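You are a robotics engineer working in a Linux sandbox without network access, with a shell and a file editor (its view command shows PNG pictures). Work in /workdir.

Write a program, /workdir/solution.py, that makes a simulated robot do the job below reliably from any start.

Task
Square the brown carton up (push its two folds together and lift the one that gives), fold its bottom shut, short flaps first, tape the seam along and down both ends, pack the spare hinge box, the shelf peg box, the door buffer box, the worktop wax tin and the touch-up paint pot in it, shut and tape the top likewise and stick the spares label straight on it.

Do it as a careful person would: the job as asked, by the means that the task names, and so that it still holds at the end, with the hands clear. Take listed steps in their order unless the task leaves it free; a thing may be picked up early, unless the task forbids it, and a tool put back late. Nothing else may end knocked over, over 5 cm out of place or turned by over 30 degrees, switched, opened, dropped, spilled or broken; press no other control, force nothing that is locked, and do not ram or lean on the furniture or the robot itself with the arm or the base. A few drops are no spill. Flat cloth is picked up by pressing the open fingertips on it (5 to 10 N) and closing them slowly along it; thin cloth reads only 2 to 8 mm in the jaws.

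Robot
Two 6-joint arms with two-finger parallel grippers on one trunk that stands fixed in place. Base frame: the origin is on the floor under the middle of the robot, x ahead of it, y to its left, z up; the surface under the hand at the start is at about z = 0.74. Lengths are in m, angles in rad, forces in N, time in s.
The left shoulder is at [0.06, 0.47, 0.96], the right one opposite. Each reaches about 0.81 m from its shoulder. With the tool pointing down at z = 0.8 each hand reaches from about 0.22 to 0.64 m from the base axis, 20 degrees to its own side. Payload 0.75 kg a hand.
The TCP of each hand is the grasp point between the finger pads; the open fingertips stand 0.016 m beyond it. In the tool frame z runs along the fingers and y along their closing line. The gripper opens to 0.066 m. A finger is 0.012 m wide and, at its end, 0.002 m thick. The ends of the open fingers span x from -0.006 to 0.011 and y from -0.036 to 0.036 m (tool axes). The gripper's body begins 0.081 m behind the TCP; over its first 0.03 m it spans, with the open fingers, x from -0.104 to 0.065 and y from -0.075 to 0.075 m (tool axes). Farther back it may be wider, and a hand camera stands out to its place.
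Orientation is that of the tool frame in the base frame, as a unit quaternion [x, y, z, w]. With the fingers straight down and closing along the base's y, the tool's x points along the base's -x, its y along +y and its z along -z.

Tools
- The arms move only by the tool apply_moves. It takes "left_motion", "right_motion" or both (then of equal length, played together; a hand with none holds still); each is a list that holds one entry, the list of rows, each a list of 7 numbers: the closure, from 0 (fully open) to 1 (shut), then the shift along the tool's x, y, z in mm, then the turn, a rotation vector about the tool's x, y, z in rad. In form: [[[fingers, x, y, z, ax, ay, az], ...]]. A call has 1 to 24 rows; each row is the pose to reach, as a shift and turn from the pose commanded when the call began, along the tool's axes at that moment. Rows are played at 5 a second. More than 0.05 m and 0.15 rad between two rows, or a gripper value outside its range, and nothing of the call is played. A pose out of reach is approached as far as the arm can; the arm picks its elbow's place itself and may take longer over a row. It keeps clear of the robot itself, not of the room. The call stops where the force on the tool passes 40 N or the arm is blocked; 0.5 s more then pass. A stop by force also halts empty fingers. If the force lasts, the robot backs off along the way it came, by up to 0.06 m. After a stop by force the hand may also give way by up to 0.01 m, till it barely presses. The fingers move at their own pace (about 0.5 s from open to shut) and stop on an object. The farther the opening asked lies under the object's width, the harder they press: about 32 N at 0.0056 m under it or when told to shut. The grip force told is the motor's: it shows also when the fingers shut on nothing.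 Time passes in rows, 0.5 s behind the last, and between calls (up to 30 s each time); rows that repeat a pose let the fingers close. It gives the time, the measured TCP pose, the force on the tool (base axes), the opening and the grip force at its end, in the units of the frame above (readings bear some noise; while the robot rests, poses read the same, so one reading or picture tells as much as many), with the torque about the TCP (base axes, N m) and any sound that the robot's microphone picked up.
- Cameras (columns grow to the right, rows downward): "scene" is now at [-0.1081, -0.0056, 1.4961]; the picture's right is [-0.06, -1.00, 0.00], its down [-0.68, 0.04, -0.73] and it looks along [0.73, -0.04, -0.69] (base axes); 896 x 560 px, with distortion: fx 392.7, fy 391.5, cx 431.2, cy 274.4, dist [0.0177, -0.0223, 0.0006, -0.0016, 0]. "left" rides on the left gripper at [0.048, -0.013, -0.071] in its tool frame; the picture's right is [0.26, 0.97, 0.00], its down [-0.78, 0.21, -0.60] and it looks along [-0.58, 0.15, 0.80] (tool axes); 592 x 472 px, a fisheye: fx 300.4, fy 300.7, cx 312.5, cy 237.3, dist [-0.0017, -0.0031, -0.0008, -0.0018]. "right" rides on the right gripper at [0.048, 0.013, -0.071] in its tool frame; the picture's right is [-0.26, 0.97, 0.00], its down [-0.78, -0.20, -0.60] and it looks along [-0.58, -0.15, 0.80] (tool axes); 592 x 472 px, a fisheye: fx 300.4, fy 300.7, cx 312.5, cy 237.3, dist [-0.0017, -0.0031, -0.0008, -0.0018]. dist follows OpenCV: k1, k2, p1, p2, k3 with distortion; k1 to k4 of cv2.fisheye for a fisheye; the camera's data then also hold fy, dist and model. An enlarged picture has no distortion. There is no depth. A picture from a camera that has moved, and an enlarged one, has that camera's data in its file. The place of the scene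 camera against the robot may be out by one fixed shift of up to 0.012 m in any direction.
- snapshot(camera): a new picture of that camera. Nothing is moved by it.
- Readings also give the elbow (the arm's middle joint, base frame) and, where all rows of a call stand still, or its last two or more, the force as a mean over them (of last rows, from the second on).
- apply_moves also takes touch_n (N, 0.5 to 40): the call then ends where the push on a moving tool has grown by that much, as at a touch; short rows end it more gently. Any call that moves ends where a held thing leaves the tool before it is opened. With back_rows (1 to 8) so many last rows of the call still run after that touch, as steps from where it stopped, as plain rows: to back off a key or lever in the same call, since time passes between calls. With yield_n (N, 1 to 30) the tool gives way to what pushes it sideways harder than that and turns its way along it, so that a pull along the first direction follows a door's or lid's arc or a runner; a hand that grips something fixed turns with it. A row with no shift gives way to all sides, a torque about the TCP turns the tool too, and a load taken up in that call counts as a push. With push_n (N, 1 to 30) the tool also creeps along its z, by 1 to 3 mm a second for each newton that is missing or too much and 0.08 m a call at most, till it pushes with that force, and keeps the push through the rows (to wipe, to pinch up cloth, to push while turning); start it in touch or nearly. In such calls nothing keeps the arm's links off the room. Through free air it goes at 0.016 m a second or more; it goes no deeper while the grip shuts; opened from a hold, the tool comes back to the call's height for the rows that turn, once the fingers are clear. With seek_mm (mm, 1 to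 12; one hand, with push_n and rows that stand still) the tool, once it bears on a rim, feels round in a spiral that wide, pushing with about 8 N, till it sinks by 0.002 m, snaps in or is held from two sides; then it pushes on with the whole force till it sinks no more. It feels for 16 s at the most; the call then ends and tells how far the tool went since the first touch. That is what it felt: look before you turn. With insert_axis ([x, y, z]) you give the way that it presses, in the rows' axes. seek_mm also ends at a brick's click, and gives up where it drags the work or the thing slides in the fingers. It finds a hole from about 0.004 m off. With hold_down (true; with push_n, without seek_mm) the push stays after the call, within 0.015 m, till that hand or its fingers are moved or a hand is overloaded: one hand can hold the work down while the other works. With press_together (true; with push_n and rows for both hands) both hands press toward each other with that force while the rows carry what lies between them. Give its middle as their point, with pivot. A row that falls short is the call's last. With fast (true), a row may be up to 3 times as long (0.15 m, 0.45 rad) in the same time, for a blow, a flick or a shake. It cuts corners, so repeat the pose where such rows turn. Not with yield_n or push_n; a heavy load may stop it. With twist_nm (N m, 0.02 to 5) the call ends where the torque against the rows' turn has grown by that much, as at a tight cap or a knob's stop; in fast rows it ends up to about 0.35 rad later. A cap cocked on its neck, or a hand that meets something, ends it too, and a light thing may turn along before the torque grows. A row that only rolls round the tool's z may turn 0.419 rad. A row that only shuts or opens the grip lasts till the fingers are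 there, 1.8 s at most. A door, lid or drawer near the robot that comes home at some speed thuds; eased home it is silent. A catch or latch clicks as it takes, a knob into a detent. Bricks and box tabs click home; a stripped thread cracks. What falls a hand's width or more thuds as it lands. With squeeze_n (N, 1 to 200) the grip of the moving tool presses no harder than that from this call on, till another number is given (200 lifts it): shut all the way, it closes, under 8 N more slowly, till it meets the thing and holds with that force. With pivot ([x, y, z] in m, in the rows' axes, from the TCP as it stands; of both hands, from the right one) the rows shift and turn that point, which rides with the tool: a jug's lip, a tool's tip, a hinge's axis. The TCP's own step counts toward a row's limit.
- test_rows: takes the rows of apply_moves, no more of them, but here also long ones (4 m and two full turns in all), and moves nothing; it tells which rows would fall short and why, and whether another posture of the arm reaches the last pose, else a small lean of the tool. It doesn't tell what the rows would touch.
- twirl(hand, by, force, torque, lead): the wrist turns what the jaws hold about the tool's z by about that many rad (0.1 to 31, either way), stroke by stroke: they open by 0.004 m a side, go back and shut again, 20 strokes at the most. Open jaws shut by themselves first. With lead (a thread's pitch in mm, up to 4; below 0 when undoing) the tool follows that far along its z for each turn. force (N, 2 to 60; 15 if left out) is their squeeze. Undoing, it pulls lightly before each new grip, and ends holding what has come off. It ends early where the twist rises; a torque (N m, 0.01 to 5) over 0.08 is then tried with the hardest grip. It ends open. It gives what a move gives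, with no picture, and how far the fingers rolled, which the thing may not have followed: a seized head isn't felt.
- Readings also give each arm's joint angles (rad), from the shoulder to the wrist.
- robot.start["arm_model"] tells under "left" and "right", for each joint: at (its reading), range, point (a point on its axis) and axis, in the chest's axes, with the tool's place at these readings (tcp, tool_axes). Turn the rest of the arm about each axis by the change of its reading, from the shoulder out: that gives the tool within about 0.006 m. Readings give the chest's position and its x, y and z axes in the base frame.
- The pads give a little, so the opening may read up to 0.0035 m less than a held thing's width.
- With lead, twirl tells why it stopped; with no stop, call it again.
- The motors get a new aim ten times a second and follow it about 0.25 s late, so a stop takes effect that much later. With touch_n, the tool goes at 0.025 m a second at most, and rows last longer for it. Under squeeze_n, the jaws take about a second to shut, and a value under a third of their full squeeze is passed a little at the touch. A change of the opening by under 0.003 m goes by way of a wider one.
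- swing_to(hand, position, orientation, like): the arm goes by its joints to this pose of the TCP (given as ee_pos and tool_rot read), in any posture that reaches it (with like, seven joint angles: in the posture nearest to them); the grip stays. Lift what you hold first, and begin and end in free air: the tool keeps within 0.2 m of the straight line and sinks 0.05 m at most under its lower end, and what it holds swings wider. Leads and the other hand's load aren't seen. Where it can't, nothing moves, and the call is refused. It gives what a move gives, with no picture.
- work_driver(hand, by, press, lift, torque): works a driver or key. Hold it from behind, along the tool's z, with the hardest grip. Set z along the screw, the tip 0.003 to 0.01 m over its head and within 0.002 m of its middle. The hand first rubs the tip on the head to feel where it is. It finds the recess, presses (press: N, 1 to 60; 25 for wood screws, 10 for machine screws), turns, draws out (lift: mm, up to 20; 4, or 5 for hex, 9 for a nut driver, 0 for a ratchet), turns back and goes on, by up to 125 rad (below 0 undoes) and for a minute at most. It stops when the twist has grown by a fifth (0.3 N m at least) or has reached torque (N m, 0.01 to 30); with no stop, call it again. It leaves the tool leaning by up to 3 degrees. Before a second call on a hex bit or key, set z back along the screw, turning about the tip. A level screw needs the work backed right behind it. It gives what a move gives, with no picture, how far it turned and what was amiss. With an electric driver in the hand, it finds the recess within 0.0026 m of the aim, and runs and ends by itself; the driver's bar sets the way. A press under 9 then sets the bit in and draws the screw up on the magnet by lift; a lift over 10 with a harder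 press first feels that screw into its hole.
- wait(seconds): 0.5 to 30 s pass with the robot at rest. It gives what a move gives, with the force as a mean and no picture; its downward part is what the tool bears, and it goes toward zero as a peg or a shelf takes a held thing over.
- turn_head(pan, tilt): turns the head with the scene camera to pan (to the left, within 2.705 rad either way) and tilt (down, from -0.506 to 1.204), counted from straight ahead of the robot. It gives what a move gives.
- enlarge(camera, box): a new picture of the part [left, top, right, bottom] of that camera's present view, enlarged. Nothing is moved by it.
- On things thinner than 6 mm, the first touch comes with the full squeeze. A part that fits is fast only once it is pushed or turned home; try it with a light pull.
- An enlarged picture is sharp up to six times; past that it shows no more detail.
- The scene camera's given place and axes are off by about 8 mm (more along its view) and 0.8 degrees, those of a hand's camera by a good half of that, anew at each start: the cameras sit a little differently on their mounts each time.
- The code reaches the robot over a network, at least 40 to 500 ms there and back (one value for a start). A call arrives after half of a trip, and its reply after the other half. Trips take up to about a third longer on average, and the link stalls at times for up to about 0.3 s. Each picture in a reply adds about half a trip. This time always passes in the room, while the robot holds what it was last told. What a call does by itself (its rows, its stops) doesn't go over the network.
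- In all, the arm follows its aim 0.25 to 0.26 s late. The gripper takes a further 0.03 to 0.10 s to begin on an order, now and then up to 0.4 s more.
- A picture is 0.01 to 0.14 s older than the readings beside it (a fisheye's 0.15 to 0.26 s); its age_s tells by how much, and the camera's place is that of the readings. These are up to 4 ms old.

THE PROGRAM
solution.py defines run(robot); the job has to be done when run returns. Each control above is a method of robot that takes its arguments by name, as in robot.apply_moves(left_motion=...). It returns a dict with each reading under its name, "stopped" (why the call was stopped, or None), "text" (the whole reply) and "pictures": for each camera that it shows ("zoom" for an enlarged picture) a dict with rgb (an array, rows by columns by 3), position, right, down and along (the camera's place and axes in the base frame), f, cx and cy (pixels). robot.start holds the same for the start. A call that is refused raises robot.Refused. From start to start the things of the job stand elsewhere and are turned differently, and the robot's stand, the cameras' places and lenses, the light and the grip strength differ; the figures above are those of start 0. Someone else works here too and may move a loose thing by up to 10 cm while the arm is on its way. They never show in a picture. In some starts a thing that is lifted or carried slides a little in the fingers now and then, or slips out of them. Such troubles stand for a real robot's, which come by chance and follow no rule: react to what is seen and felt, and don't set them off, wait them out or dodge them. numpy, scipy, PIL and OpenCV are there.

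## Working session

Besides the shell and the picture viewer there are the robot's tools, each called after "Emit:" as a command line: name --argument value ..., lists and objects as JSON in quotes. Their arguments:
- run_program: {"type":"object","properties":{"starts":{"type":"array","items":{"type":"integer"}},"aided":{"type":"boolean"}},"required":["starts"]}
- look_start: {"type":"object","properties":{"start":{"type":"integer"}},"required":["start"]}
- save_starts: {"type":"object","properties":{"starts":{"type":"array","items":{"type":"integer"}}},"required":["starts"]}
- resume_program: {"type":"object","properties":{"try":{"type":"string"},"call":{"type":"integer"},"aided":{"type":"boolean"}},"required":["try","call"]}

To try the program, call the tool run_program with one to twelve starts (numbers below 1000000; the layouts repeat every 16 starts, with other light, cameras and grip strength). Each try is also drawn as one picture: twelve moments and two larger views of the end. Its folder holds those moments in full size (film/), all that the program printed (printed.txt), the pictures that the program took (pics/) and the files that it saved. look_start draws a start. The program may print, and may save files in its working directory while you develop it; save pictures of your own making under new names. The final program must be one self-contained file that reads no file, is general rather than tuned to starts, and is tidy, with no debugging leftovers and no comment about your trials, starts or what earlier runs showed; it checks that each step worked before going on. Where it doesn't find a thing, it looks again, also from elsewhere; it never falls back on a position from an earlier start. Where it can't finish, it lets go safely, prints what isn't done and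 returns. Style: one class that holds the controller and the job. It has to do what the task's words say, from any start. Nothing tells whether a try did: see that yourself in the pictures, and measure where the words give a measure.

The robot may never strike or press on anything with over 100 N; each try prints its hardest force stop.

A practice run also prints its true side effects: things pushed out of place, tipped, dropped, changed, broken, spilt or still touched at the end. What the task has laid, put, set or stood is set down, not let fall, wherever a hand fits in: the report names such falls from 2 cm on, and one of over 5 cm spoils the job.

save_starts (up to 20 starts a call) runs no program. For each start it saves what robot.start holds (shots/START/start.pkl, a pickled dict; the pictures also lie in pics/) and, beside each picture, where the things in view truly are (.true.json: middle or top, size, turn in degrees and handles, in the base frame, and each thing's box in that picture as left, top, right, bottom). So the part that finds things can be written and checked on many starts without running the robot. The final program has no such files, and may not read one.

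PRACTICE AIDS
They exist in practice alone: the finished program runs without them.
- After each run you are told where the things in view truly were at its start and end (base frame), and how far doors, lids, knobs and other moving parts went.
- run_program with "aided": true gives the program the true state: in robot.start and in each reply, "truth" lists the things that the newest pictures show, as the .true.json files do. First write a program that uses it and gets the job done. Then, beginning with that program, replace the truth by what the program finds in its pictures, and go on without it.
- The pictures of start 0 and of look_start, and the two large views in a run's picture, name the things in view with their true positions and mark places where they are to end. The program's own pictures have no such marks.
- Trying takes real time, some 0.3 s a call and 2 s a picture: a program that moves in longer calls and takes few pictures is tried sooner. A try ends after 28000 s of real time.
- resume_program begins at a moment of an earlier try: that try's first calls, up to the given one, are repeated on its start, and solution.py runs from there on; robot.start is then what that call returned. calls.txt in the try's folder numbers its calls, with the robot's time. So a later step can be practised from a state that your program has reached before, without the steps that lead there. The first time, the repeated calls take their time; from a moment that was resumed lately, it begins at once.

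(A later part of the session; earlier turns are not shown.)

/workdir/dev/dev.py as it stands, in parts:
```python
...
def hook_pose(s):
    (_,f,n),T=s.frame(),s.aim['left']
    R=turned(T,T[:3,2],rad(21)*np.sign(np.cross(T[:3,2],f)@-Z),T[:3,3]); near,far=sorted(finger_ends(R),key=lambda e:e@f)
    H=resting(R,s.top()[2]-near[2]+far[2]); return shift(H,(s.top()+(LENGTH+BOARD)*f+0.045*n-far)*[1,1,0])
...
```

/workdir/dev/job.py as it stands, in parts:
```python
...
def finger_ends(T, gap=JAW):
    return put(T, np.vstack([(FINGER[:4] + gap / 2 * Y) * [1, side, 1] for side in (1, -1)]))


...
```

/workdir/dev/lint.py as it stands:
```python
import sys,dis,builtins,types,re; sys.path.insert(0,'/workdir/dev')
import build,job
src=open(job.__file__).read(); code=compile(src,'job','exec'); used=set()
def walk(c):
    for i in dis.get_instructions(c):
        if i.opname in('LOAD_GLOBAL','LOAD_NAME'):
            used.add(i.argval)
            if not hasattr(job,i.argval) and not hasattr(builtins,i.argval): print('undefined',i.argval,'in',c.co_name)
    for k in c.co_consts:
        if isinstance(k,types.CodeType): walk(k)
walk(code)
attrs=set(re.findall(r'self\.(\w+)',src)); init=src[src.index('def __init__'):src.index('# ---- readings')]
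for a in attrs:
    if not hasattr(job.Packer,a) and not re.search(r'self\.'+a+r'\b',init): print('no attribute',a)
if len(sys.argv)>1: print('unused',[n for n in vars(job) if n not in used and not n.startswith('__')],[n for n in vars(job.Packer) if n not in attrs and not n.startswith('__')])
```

```bash
cd /workdir && cat src/75_tape.py
```

```text
    # ---- the tape ----

    def gun_pose(self, roller, pitch, ahead):
        """The tool pose that brings the held gun's roller to a point, its nose pitched down by so many degrees."""
        u, v = dipped(ahead, pitch), dipped(ahead, pitch - 90)
        return along(pose(roller, np.column_stack([u, v, np.cross(u, v)])), -ROLLER) @ self.held["right"].grip

    def note_grip(self, grip):
        self.held["right"].grip = grip
        self.load["right"] = (4.5, np.c_[put(inverse(grip), GUN_BALLS[:, :3]), GUN_BALLS[:, 3]])
        self.nose["right"] = put(inverse(grip), ROLLER)

    def take_gun(self):
        """Lift the tape gun by its handle, and see how it hangs."""
        self.find_gun()
        home = self.gun if self.gun_home is None else self.gun_home
        dips = (31, 36, 41, 46, 51) if self.carton.height == INVERTED else (41, 36, 46, 51, 56)
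        paths = [[shift(self.gun @ grip, 0.07 * Z), self.gun @ grip, home @ grip]
                 for grip in (tool(GUN_GRIP + ahead * X, dipped(X, dip), Y) for ahead, dip in product((0, 0.012), dips))]
        _, T, back = self.choose("right", paths, 0, (*GUN_PARTS, "left"), near=0.008)
        self.closure["right"] = 0.0
        self.travel("right", [shift(T, 0.07 * Z), T])
        if not still_there(self.look(put(self.gun, ROLL), 0.14), "bluish", put(self.gun, drum(0.072, 0) + ROLL + 0.024 * Z)):
            raise Trouble("the tape gun has moved")
        self.go("right", T, step=0.01)
        self.grip(1, "right")
        if not 0.012 < self.gap("right") < 0.03:
            self.grip(0, "right")
            raise Trouble("the tape gun is not in the jaws")
        for name in GUN_PARTS:
            del self.things[name]
        self.held["right"] = SimpleNamespace(name="tape gun", home=back, opening=0)
        self.gun_home = home
        self.note_grip(inverse(self.gun) @ T)
        self.by("right", 0.16 * Z, step=0.02)
        self.see_gun()

    def see_gun(self):
        """Find how the gun sits in the jaws, from the edges of its side plate and its roll as seen in a few poses."""
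        arcs = [drum(diameter, 0)[2:17] + ROLL - 0.025 * Z for diameter in (0.106, 0.072)]
        lines = dashes([edge for line in (GUN_PLATE, *arcs) for edge in zip(line, line[1:])]) - GUN_GRIP
        seat, sights = along(inverse(self.held["right"].grip), GUN_GRIP), []
        for yaw in (45, 15, 65, 30):
            with suppress(NoRoom):
                self.travel("right", self.choose("right", [[self.gun_pose(np.array([0.5, y, z]), 55, heading(rad(yaw)))]
                                                           for y, z in product((-0.15, -0.25, -0.35), (0.98, 1.03))]))
                T = self.at("right")
                view = self.look(put(T @ seat, [0.13, 0, 0]), 0.19)
                view.hidden[:] = False
                x, fit = fit_edges(view, lambda rows: np.array([put(T @ seat @ nudge(row), lines) for row in rows]),
                                   np.zeros(6), [0.008, 0.006, 0.008, 0.05, 0.25, 0.06])
                if fit > 0.3:
                    sights.append((view, T, project(view, put(T @ seat @ nudge(x), GUN_PLATE - GUN_GRIP)), GUN_PLATE - GUN_GRIP))
            if len(sights) > 1:
                S, misfit = fit_outline(sights, [seat], np.array([0.003, 0.001, 0.003, 0.02, 0.08, 0.02]))
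                if misfit < 0.003:
                    return self.note_grip(inverse(along(S, -GUN_GRIP)))
        raise Trouble("the tape gun is not to be seen in the hand")

    def return_gun(self):
        home = self.held["right"].home
        self.set_down("right", [shift(home, 0.08 * Z), home])
        self.nose["right"], self.gun, self.gun_home = TIP * Z, self.gun_home, None
        self.note_gun()

    def tape_path(self, marks):
        f, yaw = self.frame()[1], self.carton.row[2]
        return [self.gun_pose(self.top() + (x * f + z * Z) / 1000, pitch, heading(yaw + rad(skew))) for x, z, pitch, skew, _, _ in marks]

    def roll_tape(self, marks, effort=1.0):
        """Lead the roller along marks, and tell what was heard meanwhile."""
        self.heard, f = "", self.frame()[1]
        self.go("right", self.tape_path(marks), [effort * (ahead * f + up * Z) for *_, ahead, up in marks], step=0.006, turn=0.04)
        return self.heard

    def start_tape(self):
        """Press the roller on the far wall till the roll is heard to give, and go up over the edge; tells if the tape held."""
        self.roll_tape(TAPE_OVER[1:])
        for effort in (1, 1.3, 1.6):
            if "rip" in self.roll_tape(TAPE_IN, effort):
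                break
        else:
            self.roll_tape(TAPE_IN[:1] + TAPE_OVER[::-1])
            raise Trouble("the tape does not catch")
        heard = self.roll_tape(TAPE_UP, effort)
        return "rip" in heard and "snap" not in heard

    def hold_aside(self):
        """The left hand leaves the seam, and holds the carton beside it."""
        (_, f, n), T = self.frame(), self.aim["left"]
        aside = shift(T, 0.06 * n + 0.05 * f)
        self.go("left", [shift(T, 0.03 * Z + 0.03 * n), shift(aside, 0.03 * Z), shift(aside, 0.005 * Z)], step=0.012)
        self.go("left", aside, push=-24 * Z, step=0.004)

    def is_taped(self):
        """Whether tape shows all along the seam and down the near wall."""
        view, f = self.find_folded_carton(), self.frame()[1]
        seam = sample(coloured(view, "tape"), project(view, self.top() + np.linspace(0.114, -0.114, 20)[:, None] * f))
        leg = self.top() - (LENGTH + BOARD) * f - np.linspace(0.02, 0.038, 7)[:, None] * Z
        return seam.mean() > 0.75 and seam[:2].any() and sample(coloured(view, "shaded tape"), project(view, leg)).mean() > 0.8

    def tape_seam(self):
        """Tape up the far wall, along the seam and down the near wall, while the left hand holds the flaps."""
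        self.insist(self.take_gun, partial(self.withdraw, "right"))
        self.see_carton(0.008, 3, 2)
        self.travel("right", self.tape_path(TAPE_OVER + TAPE_IN + TAPE_UP + TAPE_OFF))
        self.go("left", self.aim["left"], push=-22 * Z)
        held = self.start_tape()
        self.hold_aside()
        self.roll_tape(TAPE_OFF)
        self.by("left", 0.04 * Z + 0.03 * self.frame()[2], step=0.012)
        self.return_gun()
        if not (self.is_taped() and held):
            raise Trouble("the tape does not run along the seam and down both ends")
```

```bash
cd /workdir && cat src/00_head.py src/10_geom.py
```

```text
"""Squares, shuts, tapes, packs and labels a folding carton with two arms."""
import re
from contextlib import suppress
from functools import partial
from itertools import groupby, product
from types import SimpleNamespace

import cv2
import numpy as np
from scipy import ndimage
from scipy.optimize import least_squares
from scipy.spatial.transform import Rotation

X, Y, Z = np.eye(3)
HANDS = ("left", "right")
rad = np.radians

# The arms: shoulders, links, joint ranges, and how far each joint trails its aim.
SHOULDER = {"left": np.array([0.06, 0.47, 0.96]), "right": np.array([0.06, -0.47, 0.96])}
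UPPER, CRANK, FORE, HAND = np.hypot(0.3, 0.06), np.arctan2(0.06, 0.3), 0.3, 0.2
Q_MIN = np.array([-3.054, -1.815, 0.035, -3.054, -1.832, -3.054])
Q_MAX = np.array([3.054, 1.221, 3.106, 3.054, 2.199, 3.054])
MIRROR = {"left": np.array([-1, 1, 1, -1, 1, -1]), "right": np.ones(6)}
FRICTION = np.array([0.005, 0.0098, 0.0088, 0.0036, 0.0032, 0.006])
GIVE = np.array([0.0095, 0.003, 0.0065, 0.012, 0.012, 0.04])
FARTHEST_LEAD = 0.057
FLANGE = np.array([[0.0, 0, 1], [0, 1, 0], [-1, 0, 0]])
TIP, JAW, TABLE = 0.016, 0.066, 0.74
FINGER = np.array([(x, y, 0.0155) for x in (-0.0012, 0.0084) for y in (0.0003, 0.0012)]
                  + [(x, y, -0.012) for x in (-0.0114, 0.0137) for y in (0.0028, 0.0135)])
WORK, WORK_YAW = np.array([0.41, -0.145, TABLE]), rad(47)
PAN, TILT = -0.22, 0.9
PARKS = {"left": [0.3, 0.5, 1.08], "right": [0.26, -0.66, 1.1]}

# The carton: half its inner length and width, and the hinges of its short and long flaps from its middle.
LENGTH, WIDTH, HINGE, FLAP, BOARD = 0.12, 0.085, (0.047, 0.0505), 0.085, 0.0037
FLAT, SPRUNG = rad(2), 52
INVERTED, UPRIGHT = TABLE + HINGE[1] + FLAP, TABLE + HINGE[1] + BOARD
FLAPS = ("far flap", "left flap", "near flap", "right flap")
FAR, LEFT, NEAR, RIGHT = range(4)

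# Colours, by log(red / green), log(blue / green) and log(green), each less that of the table.
COLOURS = {
    "blue": lambda u, v, w: (u < -0.45) & (v > 0.55),
    "bluish": lambda u, v, w: (u < -0.4) & (v > 0.4),
    "yellow": lambda u, v, w: (u < 0.13) & (v < -0.45),
    "red": lambda u, v, w: (u > 0.55) & (v > -0.12),
    "orange": lambda u, v, w: (u > 0.3) & (v < -0.4 * u) & (v > -1.75 * u),
    "green": lambda u, v, w: (u < -0.2) & (v < -0.65 * u) & (v < 0.25),
    "tape": lambda u, v, w: (v < -0.28) & (u > -0.2 * v) & (v < -1.6 * u),
    "shaded tape": lambda u, v, w: (u > 0.08) & (v < -0.15),
    "white": lambda u, v, w: (w > 0.1) & (v > 0.15) & (u > -0.33) & (u < 0),
    "dark": lambda u, v, w: (w < -0.5) & (v > 0.13) & (u < -0.03) & (u > -0.42),
}
COMPASS = np.array([np.cos(rad(np.arange(0, 360, 7.5))), np.sin(rad(np.arange(0, 360, 7.5)))])

# The goods: colour, size and whether they are round; then their places in the carton, out of the short flaps' way.
GOODS = {
    "spare hinge box": ("blue", np.array([0.078, 0.050, 0.034]), False),
    "shelf peg box": ("yellow", np.array([0.058, 0.040, 0.026]), False),
    "door buffer box": ("red", np.array([0.070, 0.036, 0.030]), False),
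    "worktop wax tin": ("orange", np.array([0.052, 0.052, 0.027]), True),
    "touch-up paint pot": ("green", np.array([0.042, 0.042, 0.050]), True),
}
BERTHS = dict(zip(GOODS, np.array([(0, -35, -3), (0, 45, -3), (0, -35, 31), (0, -33, 61), (0, 45, 23)]) / 1000))
# The tape gun, x from handle to roller and z along the roll's axis: its parts, and balls that enclose it.
HANDLE, ROLL, ROLLER = np.array([-0.088, -0.017, 0]), np.array([0.035, 0.0095, 0.001]), np.array([0.142, -0.0505, 0])
GUN_PARTS = {"tape gun": (ROLL, (0.052, 0.052, 0.028)), "gun's handle": (HANDLE, (0.064, 0.012, 0.016)),
             "gun's head": ((0.11, -0.035, 0), (0.045, 0.03, 0.028))}
GUN_PLATE = np.array([(x, y, -28) for x, y in ((140, -61.5), (95, -48.5), (-40.5, -33.5), (-40.5, 22), (65, 21.5), (147, -52.5))]) / 1000
GUN_GRIP = np.array([-0.078, -0.017, -0.004])
GUN_BALLS = np.array([[0.02, 0, -0.004, 0.03], [0.036, 0.01, 0, 0.058], [0.142, -0.051, 0.012, 0.017],
                      [0.142, -0.051, -0.012, 0.017], [0.1, -0.03, 0, 0.03], [-0.14, -0.017, 0, 0.02]])
# The roller's way in mm from the middle of the carton's top, the gun's pitch and skew, and its push ahead and upward
# in N. The way runs inside the card because the gun gives in the jaws; the skew keeps its side plate off the far edge.
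TAPE_OVER = [(175, 50, 55, -10, 0, 0), (162, 25, 58, -10, 0, 0)]
TAPE_IN = [(162, -44, 66, -11, 0, 0), (123, -44, 67, -11, -6, 0), (123, -31, 65.5, -9.5, -6, 2)]
TAPE_UP = [(123, -20, 64, -8, -6, 2), (124, 5, 60, -3, -6, 2), (124, 20, 56, 0, -3, 0), (114, 20, 56, 0, 0, 0),
           (108, 6, 56, 0, 0, -4), (80, 4, 60, 0, 0, -8), (35, 4, 62, 0, 0, -8)]
TAPE_OFF = [(-40, 3, 54, 0, 0, -8), (-110, 3, 45, 0, 0, -7), (-128, 4, 35, 0, 0, -6), (-141, 2, 30, 0, 0, 0),
            (-141, -12, 29, 0, 0, 0), (-116, -12, 29, 0, 5, 0), (-116, -48, 29, 0, 5, 0), (-135, -46, 45, 0, 2, 0),
            (-165, -30, 52, 0, 0, 0), (-185, 65, 54, 0, 0, 0)]
LABEL = np.array([0.114, 0.076, 0])
LEVEL_DOUBT = np.array([0.05, 0.05, 0, 0, 0, 1])


class Trouble(Exception):
    """A step did not work."""


class NoRoom(Trouble):
    """No way was found to do a step; nothing has moved."""


class Slip(Trouble):
    """What a hand held has left it."""


# ---- poses (4 x 4 matrices) ----

def unit(v):
    return np.asarray(v, float) / np.linalg.norm(v)


def heading(yaw):
    return np.array([np.cos(yaw), np.sin(yaw), 0.0])


def wrap(angle, period=2 * np.pi):
    return (angle + period / 2) % period - period / 2


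def pose(place, axes=np.eye(3)):
    T = np.eye(4)
    T[:3, :3], T[:3, 3] = axes, place
    return T


def flat(place, yaw):
    return pose(place, Rotation.from_rotvec(yaw * Z).as_matrix())


def yaw_of(T):
    return np.arctan2(T[1, 0], T[0, 0])


def tool(place, fingers, closing):
    """The tool with its TCP at place, from the way the fingers point and close."""
    z = unit(fingers)
    y = unit(closing - z * (closing @ z))
    return pose(place, np.column_stack([np.cross(y, z), y, z]))


def tip(place, fingers, closing, side=0.0):
    """Likewise with the fingertips at place, or the one that stands side off the middle."""
    return along(tool(place, fingers, closing), [0, side, -TIP])


def dipped(level, dip):
    """A level direction, dipped by so many degrees."""
    return np.cos(rad(dip)) * level - np.sin(rad(dip)) * Z


def shift(T, by):
    return pose(T[:3, 3] + by, T[:3, :3])


def along(T, by):
    return shift(T, T[:3, :3] @ np.asarray(by, float))


def turned(T, axis, angle, about):
    R = Rotation.from_rotvec(axis * angle).as_matrix()
    return pose(about + R @ (T[:3, 3] - about), R @ T[:3, :3])


def nudge(change, about=np.zeros(3)):
    """The motion by a shift and a turn about a point, six numbers in all."""
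    R = Rotation.from_rotvec(change[3:]).as_matrix()
    return pose(about + change[:3] - R @ about, R)


def put(T, points):
    return np.asarray(points, float) @ T[:3, :3].T + T[:3, 3]


def inverse(T):
    return np.linalg.inv(T)


def turn_between(A, B):
    return Rotation.from_matrix(B[:3, :3] @ A[:3, :3].T).as_rotvec()


def between(A, B, t):
    R = Rotation.from_rotvec(turn_between(A, B) * t).as_matrix()
    return pose(A[:3, 3] * (1 - t) + B[:3, 3] * t, R @ A[:3, :3])


def steps(A, B, step, turn):
    far = np.linalg.norm(A[:3, 3] - B[:3, 3]) / step
    return max(1, int(np.ceil(max(far, np.linalg.norm(turn_between(A, B)) / turn) - 1e-6)))


def box_distance(T, half, points):
    out = np.abs((points - T[:3, 3]) @ T[:3, :3]) - half
    return np.linalg.norm(np.maximum(out, 0), axis=-1) + np.minimum(out.max(axis=-1), 0)


# ---- arm kinematics ----

def links(hand, q):
    """Elbow, wrist, forearm axes and tool axes for one or many sets of joint angles."""
    q = np.asarray(q)
    upper = Rotation.from_euler("ZY", q[..., :2]).as_matrix()
    fore = Rotation.from_euler("ZY", np.stack([q[..., 0], q[..., 1] + q[..., 2] - np.pi / 2], -1)).as_matrix()
    elbow = SHOULDER[hand] + upper @ [0.06, 0, 0.3]
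    axes = fore @ Rotation.from_euler("XYX", q[..., 3:]).as_matrix() @ FLANGE
    return elbow, elbow + FORE * fore[..., 0], fore, axes


def forward(hand, q):
    _, wrist, _, axes = links(hand, q)
    return pose(wrist + HAND * axes[:, 2], axes)


def postures(hand, T):
    """The two sets of joint angles that give a tool pose; none if it is too far."""
    w = T[:3, 3] - HAND * T[:3, 2] - SHOULDER[hand]
    d = np.linalg.norm(w)
    if not 0.05 < d < UPPER + FORE - 1e-4:
        return []
    q0 = np.arctan2(w[1], w[0])
    q1 = np.arccos(w[2] / d) - np.arccos((UPPER ** 2 + d * d - FORE ** 2) / (2 * UPPER * d)) - CRANK
    q2 = np.pi - np.arccos((UPPER ** 2 + FORE ** 2 - d * d) / (2 * UPPER * FORE)) + CRANK
    c0, s0, c, s = np.cos(q0), np.sin(q0), np.sin(q1 + q2), -np.cos(q1 + q2)
    M = np.array([[c0 * c, s0 * c, -s], [-s0, c0, 0], [c0 * s, s0 * s, c]]) @ T[:3, :3] @ FLANGE.T
    bend = np.arccos(np.clip(M[0, 0], -1, 1))
    return [np.array([q0, q1, q2, np.arctan2(k * M[1, 0], -k * M[2, 0]), k * bend,
                      np.arctan2(k * M[0, 1], k * M[0, 2])]) for k in (1, -1)]


def nearest_posture(hand, T, q):
    """The posture for a tool pose with the wrist bent the same way as in q, if there is one."""
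    return (postures(hand, T) or [None, None])[int(q[4] < 0)]


def leeway(q):
    """How far a posture is from the joints' ends and from the stretched arm, in rad."""
    return min((q - Q_MIN).min(), (Q_MAX - q).min(), q[2] - CRANK - 0.2)


def follow(hand, path, q):
    """The postures along a path of poses, from q on, and their least leeway."""
    track, least = [q], leeway(q)
    for A, B in zip(path, path[1:]):
        n = steps(A, B, 0.04, 0.15)
        for i in range(1, n + 1):
            q = nearest_posture(hand, between(A, B, i / n) if i < n else B, track[-1])
            if q is None:
                return -9.0, np.array(track)
            least = min(least, leeway(q), 0.9 - np.abs(q - track[-1]).max())
            track.append(q)
    return least, np.array(track)


def best_track(hand, path):
    tracks = [follow(hand, path, q) for q in postures(hand, path[0])]
    return max(tracks, key=lambda t: t[0], default=(-9.0, None))


def levers(hand, q, point):
    """Rows that turn a force at point into the torque on each joint."""
    elbow, wrist, fore, axes = links(hand, q)
    pitch = fore[:, 1] * np.cos(q[3]) + fore[:, 2] * np.sin(q[3])
    pivots = np.array([SHOULDER[hand], SHOULDER[hand], elbow, wrist, wrist, wrist])
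    return np.cross([Z, fore[:, 1], fore[:, 1], fore[:, 0], pitch, axes[:, 2]], point - pivots)


def sag(hand, q):
    """How far the arm's own weight bends each joint."""
    elbow, wrist, _, axes = links(hand, q)
    out = heading(q[0])
    e, w = (elbow - SHOULDER[hand]) @ out, (wrist - SHOULDER[hand]) @ out
    p = w + HAND * axes[:, 2] @ out
    lift = levers(hand, q, wrist + HAND * axes[:, 2])[:, 2]
    return np.array([0, 0.0195 * w + 0.022 * e + 0.0136 * p, 0.021 * (w - e) + 0.008 * (p - e),
                     -0.044 * lift[3], -0.025 * lift[4], 0])


def hand_balls(closure):
    """The gripper as balls (x, y, z, radius) in the tool frame."""
    g = JAW / 2 * (1 - closure)
    pairs = [(0.002, g + 0.002, 0.009, 0.007), (0.002, g + 0.007, -0.012, 0.012), (0, g + 0.012, -0.035, 0.018),
             (0, g + 0.014, -0.062, 0.024), (0, 0.047, -0.108, 0.031)]
    middle = [(0, 0, -0.11, 0.036), (0.05, 0, -0.08, 0.017), (-0.05, 0, -0.125, 0.022), (-0.083, 0, -0.108, 0.03),
              (0, 0, -0.155, 0.036), (0, 0, -HAND, 0.042)]
    return np.array([(x, k * y, z, r) for x, y, z, r in pairs for k in (1, -1)] + middle)


def finger_ends(T, gap=JAW):
    return put(T, np.vstack([(FINGER[:4] + gap / 2 * Y) * [1, side, 1] for side in (1, -1)]))


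def resting(T, z, gap=JAW):
    """A tool pose raised or lowered till its fingertips reach down to z."""
    return shift(T, (z - finger_ends(T, gap)[:, 2].min()) * Z)


def arm_balls(hand, q, balls):
    """Middles and radii of the arm's balls for many postures, given those that ride with the tool."""
    elbow, wrist, _, axes = links(hand, q)
    riding = wrist[:, None] + (balls[:, :3] + HAND * Z) @ axes.transpose(0, 2, 1)
    fore = elbow[:, None] + np.array([0, 0.2, 0.4, 0.6, 0.8])[:, None] * (wrist - elbow)[:, None]
    return np.concatenate([riding, fore], axis=1), np.r_[balls[:, 3], 0.055, 0.045, 0.04, 0.04, 0.04]
```

```bash
cd /workdir && cat src/30_motion.py
```

```text
class Packer:
    """The controller and the job."""

    def __init__(self, robot):
        self.robot, self.now = robot, robot.start
        self.rng = np.random.default_rng(0)
        self.aim, self.q, self.lead, self.sent, self.closure, self.load = {}, {}, {}, {}, {}, {}
        self.push, self.nose = {}, {hand: TIP * Z for hand in HANDS}
        self.offset, self.camera_error = {hand: np.zeros(6) for hand in HANDS}, np.zeros(6)
        self.scene = self.table_tones = self.gun = self.gun_home = self.label = None
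        self.carton = SimpleNamespace(row=np.array([0.42, -0.2, rad(-85), FLAT]), height=None, upper=np.zeros(4), lower=np.zeros(4))
        self.sightings, self.touches, self.edge, self.left_edge = [], [], 0.24, 0.35
        self.goods, self.held, self.packed, self.heard, self.drift = {}, {}, [], "", 0.0
        self.things = {"trunk": (pose([-0.07, 0, 0.4]), np.array([0.257, 0.68, 0.435]))}
        for hand in HANDS:
            self.closure[hand] = 0.0
            self.settle(hand)
            self.sent[hand] = forward(hand, self.q[hand] - sag(hand, self.q[hand]))

    # ---- readings ----

    def call(self, name, **arguments):
        try:
            reply = getattr(self.robot, name)(**arguments)
        except self.robot.Refused as refusal:
            raise NoRoom(f"the robot refuses: {refusal}") from None
        if "left_ee_pos" in reply:
            self.now = reply
        self.heard += " ".join(re.findall(r"heard:.*", reply["text"]))
        return reply

    def at(self, hand):
        return forward(hand, self.joints(hand))

    def joints(self, hand):
        return self.offset[hand] + MIRROR[hand] * np.delete(self.now[hand + "_joint angles"], 2)

    def gap(self, hand):
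        return self.now[hand + "_finger_gap"]

    def lag(self, hand):
        return self.at(hand)[:3, 3] - self.aim[hand][:3, 3]

    def settle(self, hand):
        """Take the measured pose for the aim."""
        self.aim[hand], self.q[hand] = self.at(hand), self.joints(hand)
        self.lead[hand], self.push[hand] = np.zeros(6), np.zeros(3)

    def resync(self, hand):
        """In free air the tool should stand at its aim; what it lacks is put down to the record of the command."""
        self.q[hand] = self.joints(hand)
        self.sent[hand] = self.command(hand, self.q[hand], np.zeros(3))

    def true_up(self, hand):
        for _ in range(2):
            if steps(self.at(hand), self.aim[hand], 0.004, 0.04) > 1:
                aim = self.aim[hand]
                self.resync(hand)
                self.go(hand, aim, step=0.02, turn=0.08)

    # ---- moves ----

    def command(self, hand, q, force):
        """What to send for a posture, aiming off for friction, weight and the force to be given."""
        self.lead[hand] = np.clip(self.lead[hand] + 4 * (q - self.q[hand]), -FRICTION, FRICTION)
        self.q[hand], self.aim[hand], self.push[hand] = q, forward(hand, q), force
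        torque = levers(hand, q, put(self.aim[hand], self.nose[hand])) @ force
        if hand in self.load:
            weight, balls = self.load[hand]
            torque += weight * levers(hand, q, put(self.aim[hand], balls[0, :3]))[:, 2]
        return forward(hand, q - self.offset[hand] + self.lead[hand] - sag(hand, q) + GIVE * torque)

    def play(self, tracks, **options):
        """Send each hand through its postures and forces, one a row."""
        poses = {hand: [self.sent[hand]] for hand in tracks}
        for row in zip(*tracks.values()):
            goals = {hand: self.command(hand, *entry) for hand, entry in zip(tracks, row)}
            n = max(steps(poses[hand][-1], T, 0.048, 0.145) for hand, T in goals.items())
            for hand, T in goals.items():
                poses[hand] += [between(poses[hand][-1], T, i / n) for i in range(1, n + 1)]
        done, lacking = 0, np.zeros(2)
        while done < len(poses[hand]) - 1:
            for hand, sent in poses.items():
                rows = inverse(sent[done]) @ np.array(sent[done + 1:done + 25])
                options[hand + "_motion"] = [np.c_[np.full(len(rows), self.closure[hand]), 1000 * rows[:, :3, 3],
                                                   Rotation.from_matrix(rows[:, :3, :3]).as_rotvec()].tolist()]
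            reply = self.call("apply_moves", **options)
            short = np.array(re.findall(r"row (\d+):[^:]*short by ([0-9.]+) m and ([0-9.]+) rad", reply["text"]), float).reshape(-1, 3)
            done += int(short[:, 0].min(initial=len(rows)))
            lacking += short[:, 1:].sum(axis=0)
            self.sent.update({hand: sent[done] for hand, sent in poses.items()})
            self.check_move(reply, tracks, (lacking > [0.02, 0.12]).any())

    def check_move(self, reply, hands, short=False):
        """A stop leaves both hands commanded to where they are; after a mere slip the idle one takes up its hold again."""
        why = reply["stopped"] or short and "out of reach"
        if not why:
            return
        for hand in HANDS if reply["stopped"] else hands:
            self.sent[hand] = pose(reply[hand + "_ee_pos"], Rotation.from_quat(reply[hand + "_tool_rot"]).as_matrix())
        for hand in hands:
            self.settle(hand)
        if "left the tool" not in why:
            raise Trouble("a move fell short: " + why)
        for hand in set(HANDS) - set(hands):
            self.play({hand: [(self.q[hand], self.push[hand])]})
        raise Slip("something has slipped out of the jaws")

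    def swing(self, hand, rows):
        """Go to the last of some postures joint by joint, as is best where the wrist is nearly straight."""
        before, (q, force) = self.q[hand], rows[-1]
        T = self.command(hand, q, force)
        try:
            reply = self.call("swing_to", hand=hand, position=T[:3, 3].tolist(), like=np.insert(MIRROR[hand] * q, 2, 0).tolist(),
                              orientation=Rotation.from_matrix(T[:3, :3]).as_quat().tolist())
        except NoRoom:
            self.q[hand] = before
            return self.play({hand: rows})
        self.sent[hand] = T
        self.check_move(reply, [hand])

    def move(self, paths, step=0.03, turn=0.1, rest=0, push=None, **options):
        """Straight moves through the poses given for each hand, the hands in step.

        push gives, for a hand, the force that it is to bear on the work with: one for all poses or one for each.
        """
        paths = {h: [p] if isinstance(p, np.ndarray) else list(p) for h, p in paths.items()}
        forces = {h: np.broadcast_to((push or {}).get(h, 0.0), (len(p), 3)) for h, p in paths.items()}
        tracks, last = {h: [(self.q[h], self.push[h])] for h in paths}, dict(self.aim)
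        for k, leg in enumerate(zip(*paths.values())):
            n = max(max(steps(last[h], T, step, turn), int(np.linalg.norm(forces[h][k] - tracks[h][-1][1]) / 3))
                    for h, T in zip(paths, leg))
            for hand, T in zip(paths, leg):
                before = tracks[hand][-1][1]
                for t in np.arange(1, n + 1) / n:
                    q = nearest_posture(hand, between(last[hand], T, t), tracks[hand][-1][0])
                    if q is None or (q < Q_MIN).any() or (q > Q_MAX).any():
                        raise Trouble(f"the {hand} hand cannot reach {T[:3, 3].round(2)}")
                    tracks[hand].append((q, before + t * (forces[hand][k] - before)))
                last[hand] = T
        self.play({h: t[1:] + t[-1:] * rest for h, t in tracks.items()}, **options)

    def go(self, hand, path, push=0.0, **options):
        self.move({hand: path}, push={hand: push}, **options)

    def by(self, hand, offset, **options):
        self.go(hand, shift(self.aim[hand], offset), **options)

    def grip(self, closure, *hands, **options):
        self.closure.update({hand: float(closure) for hand in hands})
        self.play({hand: [(self.q[hand], self.push[hand])] * 3 for hand in hands}, **options)

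    def regrip(self, hand, gap, T, push=0.0):
        """Change the opening on the way to a pose; card that slides out of the jaws meanwhile is no mishap."""
        self.closure[hand] = 1 - gap / JAW
        for _ in range(3):
            with suppress(Slip):
                return self.go(hand, T, push, step=0.003, rest=2)

    def bear(self, hand, force, reach=0.02):
        """Push with a force on what the fingers meet within reach of their aim."""
        way, gone, more = unit(force), 0.0, 0.0
        for _ in range(6):
            self.by(hand, more * way, push=force, step=0.004)
            more = self.lag(hand) @ way
            gone += more
            if abs(more) < 0.002:
                return
            if abs(gone) > reach:
                break
        raise Trouble(f"the {hand} hand does not meet the carton where it should")

    def balls(self, hand, closure=None):
        balls = hand_balls(self.closure[hand] if closure is None else closure)
        return np.vstack([balls, self.load[hand][1]]) if hand in self.load else balls

    def clearances(self, hand, track, closure=None, without=()):
        """For each posture, how far the arm and its load stay from each thing in the room."""
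        points, radii = arm_balls(hand, np.atleast_2d(track), self.balls(hand, closure))
        gaps = [points[..., 2] - TABLE + 0.03 * ("table" in without) * (np.arange(len(radii)) < 8)]
        gaps += [box_distance(*box, points) for name, box in self.things.items() if name not in without]
        other = HANDS[hand == "left"]
        if other not in without:
            others, their_radii = arm_balls(other, self.q[other][None], self.balls(other))
            gaps.append((np.linalg.norm(points[:, :, None] - others[0], axis=-1) - their_radii).min(axis=-1))
        return (np.array(gaps) - radii).min(axis=-1).T

    def route(self, hand, goal):
        """Corners of a free way to a posture, found by growing a tree from each end."""
        start = self.q[hand]
        need = np.minimum(self.clearances(hand, [start, goal]).min(axis=0) - 0.002, 0.03)

        def free(a, b):
            track = np.linspace(a, b, int(np.abs(b - a).max() / 0.03) + 2)
            blocked = (self.clearances(hand, track) < need).any(axis=1)
            return (True, b) if not blocked.any() else (False, track[max(blocked.argmax() - 2, 0)])

        if free(start, goal)[0]:
            return [start, goal]
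        low = np.maximum(np.minimum(start, goal) - 0.7, Q_MIN + 0.1)
        high = np.minimum(np.maximum(start, goal) + 0.7, Q_MAX - 0.1)
        low[2] = max(low[2], 0.5)
        trees = [[[start]], [[goal]]]
        for count in range(1500):
            target, tips = self.rng.uniform(low, high), {}
            for side in (count % 2, 1 - count % 2):
                branch = min(trees[side], key=lambda way: np.linalg.norm(way[-1] - target))
                joined, target = free(branch[-1], target)
                tips[side] = branch + [target]
                trees[side].append(tips[side])
            if joined:
                way = tips[0] + tips[1][::-1]
                way = np.vstack([np.linspace(a, b, 4, endpoint=False) for a, b in zip(way, way[1:])] + [goal])
                corners = [0]
                while corners[-1] < len(way) - 1:
                    i = corners[-1]
                    corners.append(next((j for j in range(len(way) - 1, i, -1) if free(way[i], way[j])[0]), i + 1))
                return way[corners]
        raise Trouble(f"no free way for the {hand} hand")

    def travel(self, hand, path):
        """Go round everything to the first pose of path, in a posture that can follow the rest."""
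        path = [path] if isinstance(path, np.ndarray) else path
        tracks = [follow(hand, path, q) for q in postures(hand, path[0])]
        tracks = [t for t in tracks if t[0] > 0]
        if not tracks:
            raise Trouble(f"the {hand} hand cannot reach {path[0][:3, 3].round(2)}")
        for _ in range(5):
            goal = max(tracks, key=lambda t: min(t[0], 0.3) - 0.02 * np.abs(t[1][0] - self.q[hand]).sum())[1][0]
            if self.pass_through(hand, self.route(hand, goal)):
                return self.true_up(hand)
        raise Trouble(f"the {hand} wrist keeps turning the other way")

    def pass_through(self, hand, corners):
        """Follow a route from posture to posture, and tell whether the wrist has kept to it."""
        track = []
        for leg, (a, b) in enumerate(zip(corners, corners[1:]), 1):
            n = int(np.abs(b - a).max() / 0.12) + 1
            while True:
                poses = [forward(hand, q) for q in np.linspace(a, b, n + 1)]
                if all(steps(A, B, 0.036, 0.115) == 1 for A, B in zip(poses, poses[1:])):
                    break
                n += 1 + n // 8
            track += [(leg * (abs(q[4]) < 0.24), q) for q in np.linspace(a, b, n + 1)[1:]]
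        track[-2:] = [(0, q) for _, q in track[-2:]]
        for straight, part in groupby(track, lambda entry: entry[0]):
            rows = [(q, np.zeros(3)) for _, q in part]
            if straight:
                self.swing(hand, rows)
            else:
                self.play({hand: rows})
            if np.abs(self.joints(hand) - self.q[hand]).max() > 0.5:
                self.resync(hand)
                return False
        return True

    def rate(self, hand, path, closure, without, near):
        """How well an arm can follow a path: up to 1, and below 0 if it cannot."""
        room, track = best_track(hand, path)
        if room < 0.02:
            return -1.0
        gap = self.clearances(hand, track, closure, ("table", *without)).min()
        return min(room / 0.3, 1) / 3 + min(gap / near, 1) * 2 / 3 if gap > 0 else max(gap * 10, -0.9)

    def choose(self, hand, paths, closure=None, without=(), near=0.02):
        """Of many paths, listed from the most wanted on, the best that the arm can follow."""
        best, most = None, 0.0
        for i, path in enumerate(paths):
            cost = 0.1 * i / len(paths)
            if most > 1 - cost:
                break
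            score = self.rate(hand, path, closure, without, near) - cost
            if score > most:
                best, most = path, score
        if best is None:
            raise NoRoom(f"the {hand} hand has no room for its work")
        return best

    def back_off(self, hand):
        """Draw a hand back and up from whatever it touches."""
        self.settle(hand)
        for offset in (0.03 * Z - 0.04 * self.aim[hand][:3, 2], 0.04 * Z, -0.04 * self.aim[hand][:3, 2]):
            if follow(hand, [self.aim[hand], shift(self.aim[hand], offset)], self.q[hand])[0] > 0:
                return self.by(hand, offset, step=0.012)
```

```bash
cd /workdir && python3 - <<'E'
import re
s=open('dev/dev.py').read()
s=s.replace("near,far=sorted(finger_ends(R),key=lambda e:e@f)","near,far=sorted(finger_ends(R).reshape(2,4,3).mean(axis=1),key=lambda e:e@f)")
open('dev/dev.py','w').write(s)
E
OMP_NUM_THREADS=1 python3 /tmp/a.py; echo; python3 dev/lint.py; cat src/90_job.py
```

```text
137_start30 354 0.32 [[125.0, 42.0, -13.0], [126.0, 43.0, -13.0], [122.0, 47.0, -20.0], [122.0, 48.0, -20.0], [63.0, 30.0, 8.0], [62.0, 29.0, 8.0], [59.0, 35.0, 0.0], [59.0, 34.0, 0.0]] {}
137_start30 700 0.23 [[125.0, 42.0, -13.0], [126.0, 43.0, -13.0], [122.0, 47.0, -20.0], [122.0, 48.0, -20.0], [63.0, 30.0, 8.0], [62.0, 29.0, 8.0], [59.0, 34.0, 0.0], [59.0, 34.0, 0.0]] {'workto': 15}
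137_start18 356 0.29 [[125.0, 42.0, -13.0], [126.0, 43.0, -13.0], [122.0, 47.0, -20.0], [122.0, 48.0, -20.0], [63.0, 30.0, 8.0], [62.0, 30.0, 8.0], [59.0, 35.0, -0.0], [58.0, 35.0, 0.0]] {}
137_start18 705 0.22 [[125.0, 42.0, -13.0], [126.0, 43.0, -13.0], [122.0, 47.0, -20.0], [122.0, 48.0, -20.0], [63.0, 30.0, 8.0], [62.0, 30.0, 8.0], [59.0, 35.0, 0.0], [58.0, 35.0, 0.0]] {'workto': 15}
137_start23 931 0.23 [[125.0, 42.0, -13.0], [126.0, 43.0, -13.0], [122.0, 47.0, -20.0], [122.0, 48.0, -20.0], [63.0, 30.0, 8.0], [62.0, 30.0, 8.0], [59.0, 35.0, 0.0], [58.0, 35.0, 0.0]] {'workto': 15}
137_start26 752 0.24 [[125.0, 42.0, -13.0], [126.0, 43.0, -13.0], [122.0, 47.0, -20.0], [122.0, 48.0, -20.0], [63.0, 29.0, 8.0], [62.0, 29.0, 8.0], [59.0, 34.0, 0.0], [59.0, 34.0, 0.0]] {'workto': 15}
137_start21 790 0.21 [[125.0, 42.0, -13.0], [126.0, 43.0, -13.0], [122.0, 47.0, -20.0], [122.0, 48.0, -20.0], [63.0, 29.0, 8.0], [62.0, 29.0, 8.0], [59.0, 34.0, 0.0], [59.0, 34.0, 0.0]] {'workto': 15}
0 [0.45 0.12] 4 (-36, np.float64(1.0), np.float64(0.78), np.float64(0.52)); 1 [0.63 0.2 ] -28 (0, np.float64(1.0), 1.0, np.float64(0.22)); 2 [0.65 0.12] 28 (-36, np.float64(1.0), 1.0, np.float64(0.52)); 3 [0.68 0.2 ] 22 (-12, np.float64(1.0), np.float64(0.99), np.float64(0.35)); 4 [0.45 0.14] -7 (-36, np.float64(1.0), 1.0, np.float64(0.52)); 5 [0.6 0.2] -5 (0, np.float64(1.0), 1.0, np.float64(0.22)); 6 [0.53 0.13] 4 (0, np.float64(1.0), 1.0, np.float64(0.22)); 7 [0.48 0.11] 2 (-24, np.float64(1.0), 1.0, np.float64(0.45)); 8 [0.6  0.21] 23 (0, np.float64(1.0), 1.0, np.float64(0.22)); 9 [0.59 0.17] 7 (0, np.float64(1.0), 1.0, np.float64(0.22)); 10 [0.65 0.1 ] -22 (0, np.float64(1.0), 1.0, np.float64(0.22)); 11 [0.64 0.22] 8 (0, np.float64(1.0), 1.0, np.float64(0.22)); 12 [0.48 0.08] 0 (-12, np.float64(1.0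), 1.0, np.float64(0.35)); 13 [0.61 0.12] -4 (0, np.float64(1.0), 1.0, np.float64(0.22)); 14 [0.57 0.23] 18 (0, np.float64(1.0), 1.0, np.float64(0.22)); 15 [0.54 0.1 ] 8 (0, np.float64(-1.0), 1.0, np.float64(0.22)); 

    # ---- the job ----

    def release(self, hand):
        """Put back what a hand still holds, and draw it back."""
        with suppress(Trouble):
            self.settle(hand)
            held = self.held.get(hand)
            if held and self.gap(hand) > 0.01:
                self.by(hand, 0.03 * Z, step=0.012)
                self.set_down(hand, [shift(held.home, 0.06 * Z), held.home])
        self.held.pop(hand, None)
        self.load.pop(hand, None)
        self.nose[hand] = TIP * Z
        with suppress(Trouble):
            self.grip(min(self.closure[hand], 0.6), hand)
        with suppress(Trouble):
            if np.linalg.norm(self.at(hand)[:3, 3] - PARKS[hand]) > 0.03:
                self.back_off(hand)

    def withdraw(self, *hands):
        for hand in hands or HANDS[::-1]:
            self.release(hand)
        self.park(*hands)

    def insist(self, step, remedy, tries=3):
        """Do a part of a step; after trouble, apply a remedy and try again."""
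        for _ in range(tries - 1):
            try:
                return step()
            except Trouble as trouble:
                print(f"Once more, because {trouble}.")
                remedy()
        return step()

    def attempt(self, step, *arguments, tries=4):
        """Do a step; after trouble, draw back, look at everything anew and try again."""
        for count in range(tries):
            try:
                if count:
                    self.survey()
                return step(*arguments)
            except Trouble as trouble:
                print(f"Drawing back, because {trouble}.")
                with suppress(Trouble):
                    self.withdraw()
                if count == tries - 1 or count and isinstance(trouble, NoRoom):
                    raise

    def get_ready(self):
        """Learn the errors of the arms and the camera, find everything and make room."""
        self.face_table()
        self.insist(partial(self.calibrate, 12, False), self.withdraw)
        self.insist(self.survey, self.withdraw)
        self.attempt(self.refine_calibration)
        self.clear_table()
        self.attempt(self.refine_calibration)

    def open_carton(self):
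        if self.carton.height is None:
            if self.carton.row[3] == FLAT:
                self.lay_ready()
            if self.carton.row[3] < rad(32):
                self.push_folds()
            self.stand_up()
        self.square()

    def shut_and_tape(self):
        self.slide(WORK, WORK_YAW, 0.025)
        self.square()
        self.shut_short_flaps()
        self.slide(WORK, WORK_YAW)
        self.shut_long_flaps()
        self.tape_seam()

    def stand_upright(self):
        self.slide((max(0.4, self.edge + 0.11), -0.19), rad(10))
        if self.carton.height == INVERTED:
            self.turn_over()
        self.spread_long_flaps()

    def label_carton(self):
        self.slide((0.42, -0.12), 0)
        if self.label_skew() is None:
            self.lay_label()
        for x in (0.06, 0.035, 0.01, 0.104):
            self.dab(self.on_label(x), True)
        skew = self.label_skew()
        if skew is None or skew > rad(8):
            raise Trouble("the label does not lie straight on the carton")

    def work(self):
        """Do the whole job, or tell what is left of it."""
        plan = [("squaring the carton up", self.open_carton), ("shutting and taping its bottom", self.shut_and_tape),
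                ("standing it upright", self.stand_upright), *[(f"packing the {name}", self.pack, name) for name in GOODS],
                ("shutting and taping its top", self.shut_and_tape), ("sticking the label on", self.label_carton)]
        try:
            self.get_ready()
            while plan:
                self.attempt(*plan[0][1:])
                del plan[0]
            print("The carton is packed, taped and labelled.")
        except Trouble as trouble:
            with suppress(Trouble):
                self.withdraw()
            print(f"Stopped because {trouble}. Not done: {', '.join(step[0] for step in plan)}.")


def run(robot):
    Packer(robot).work()
```

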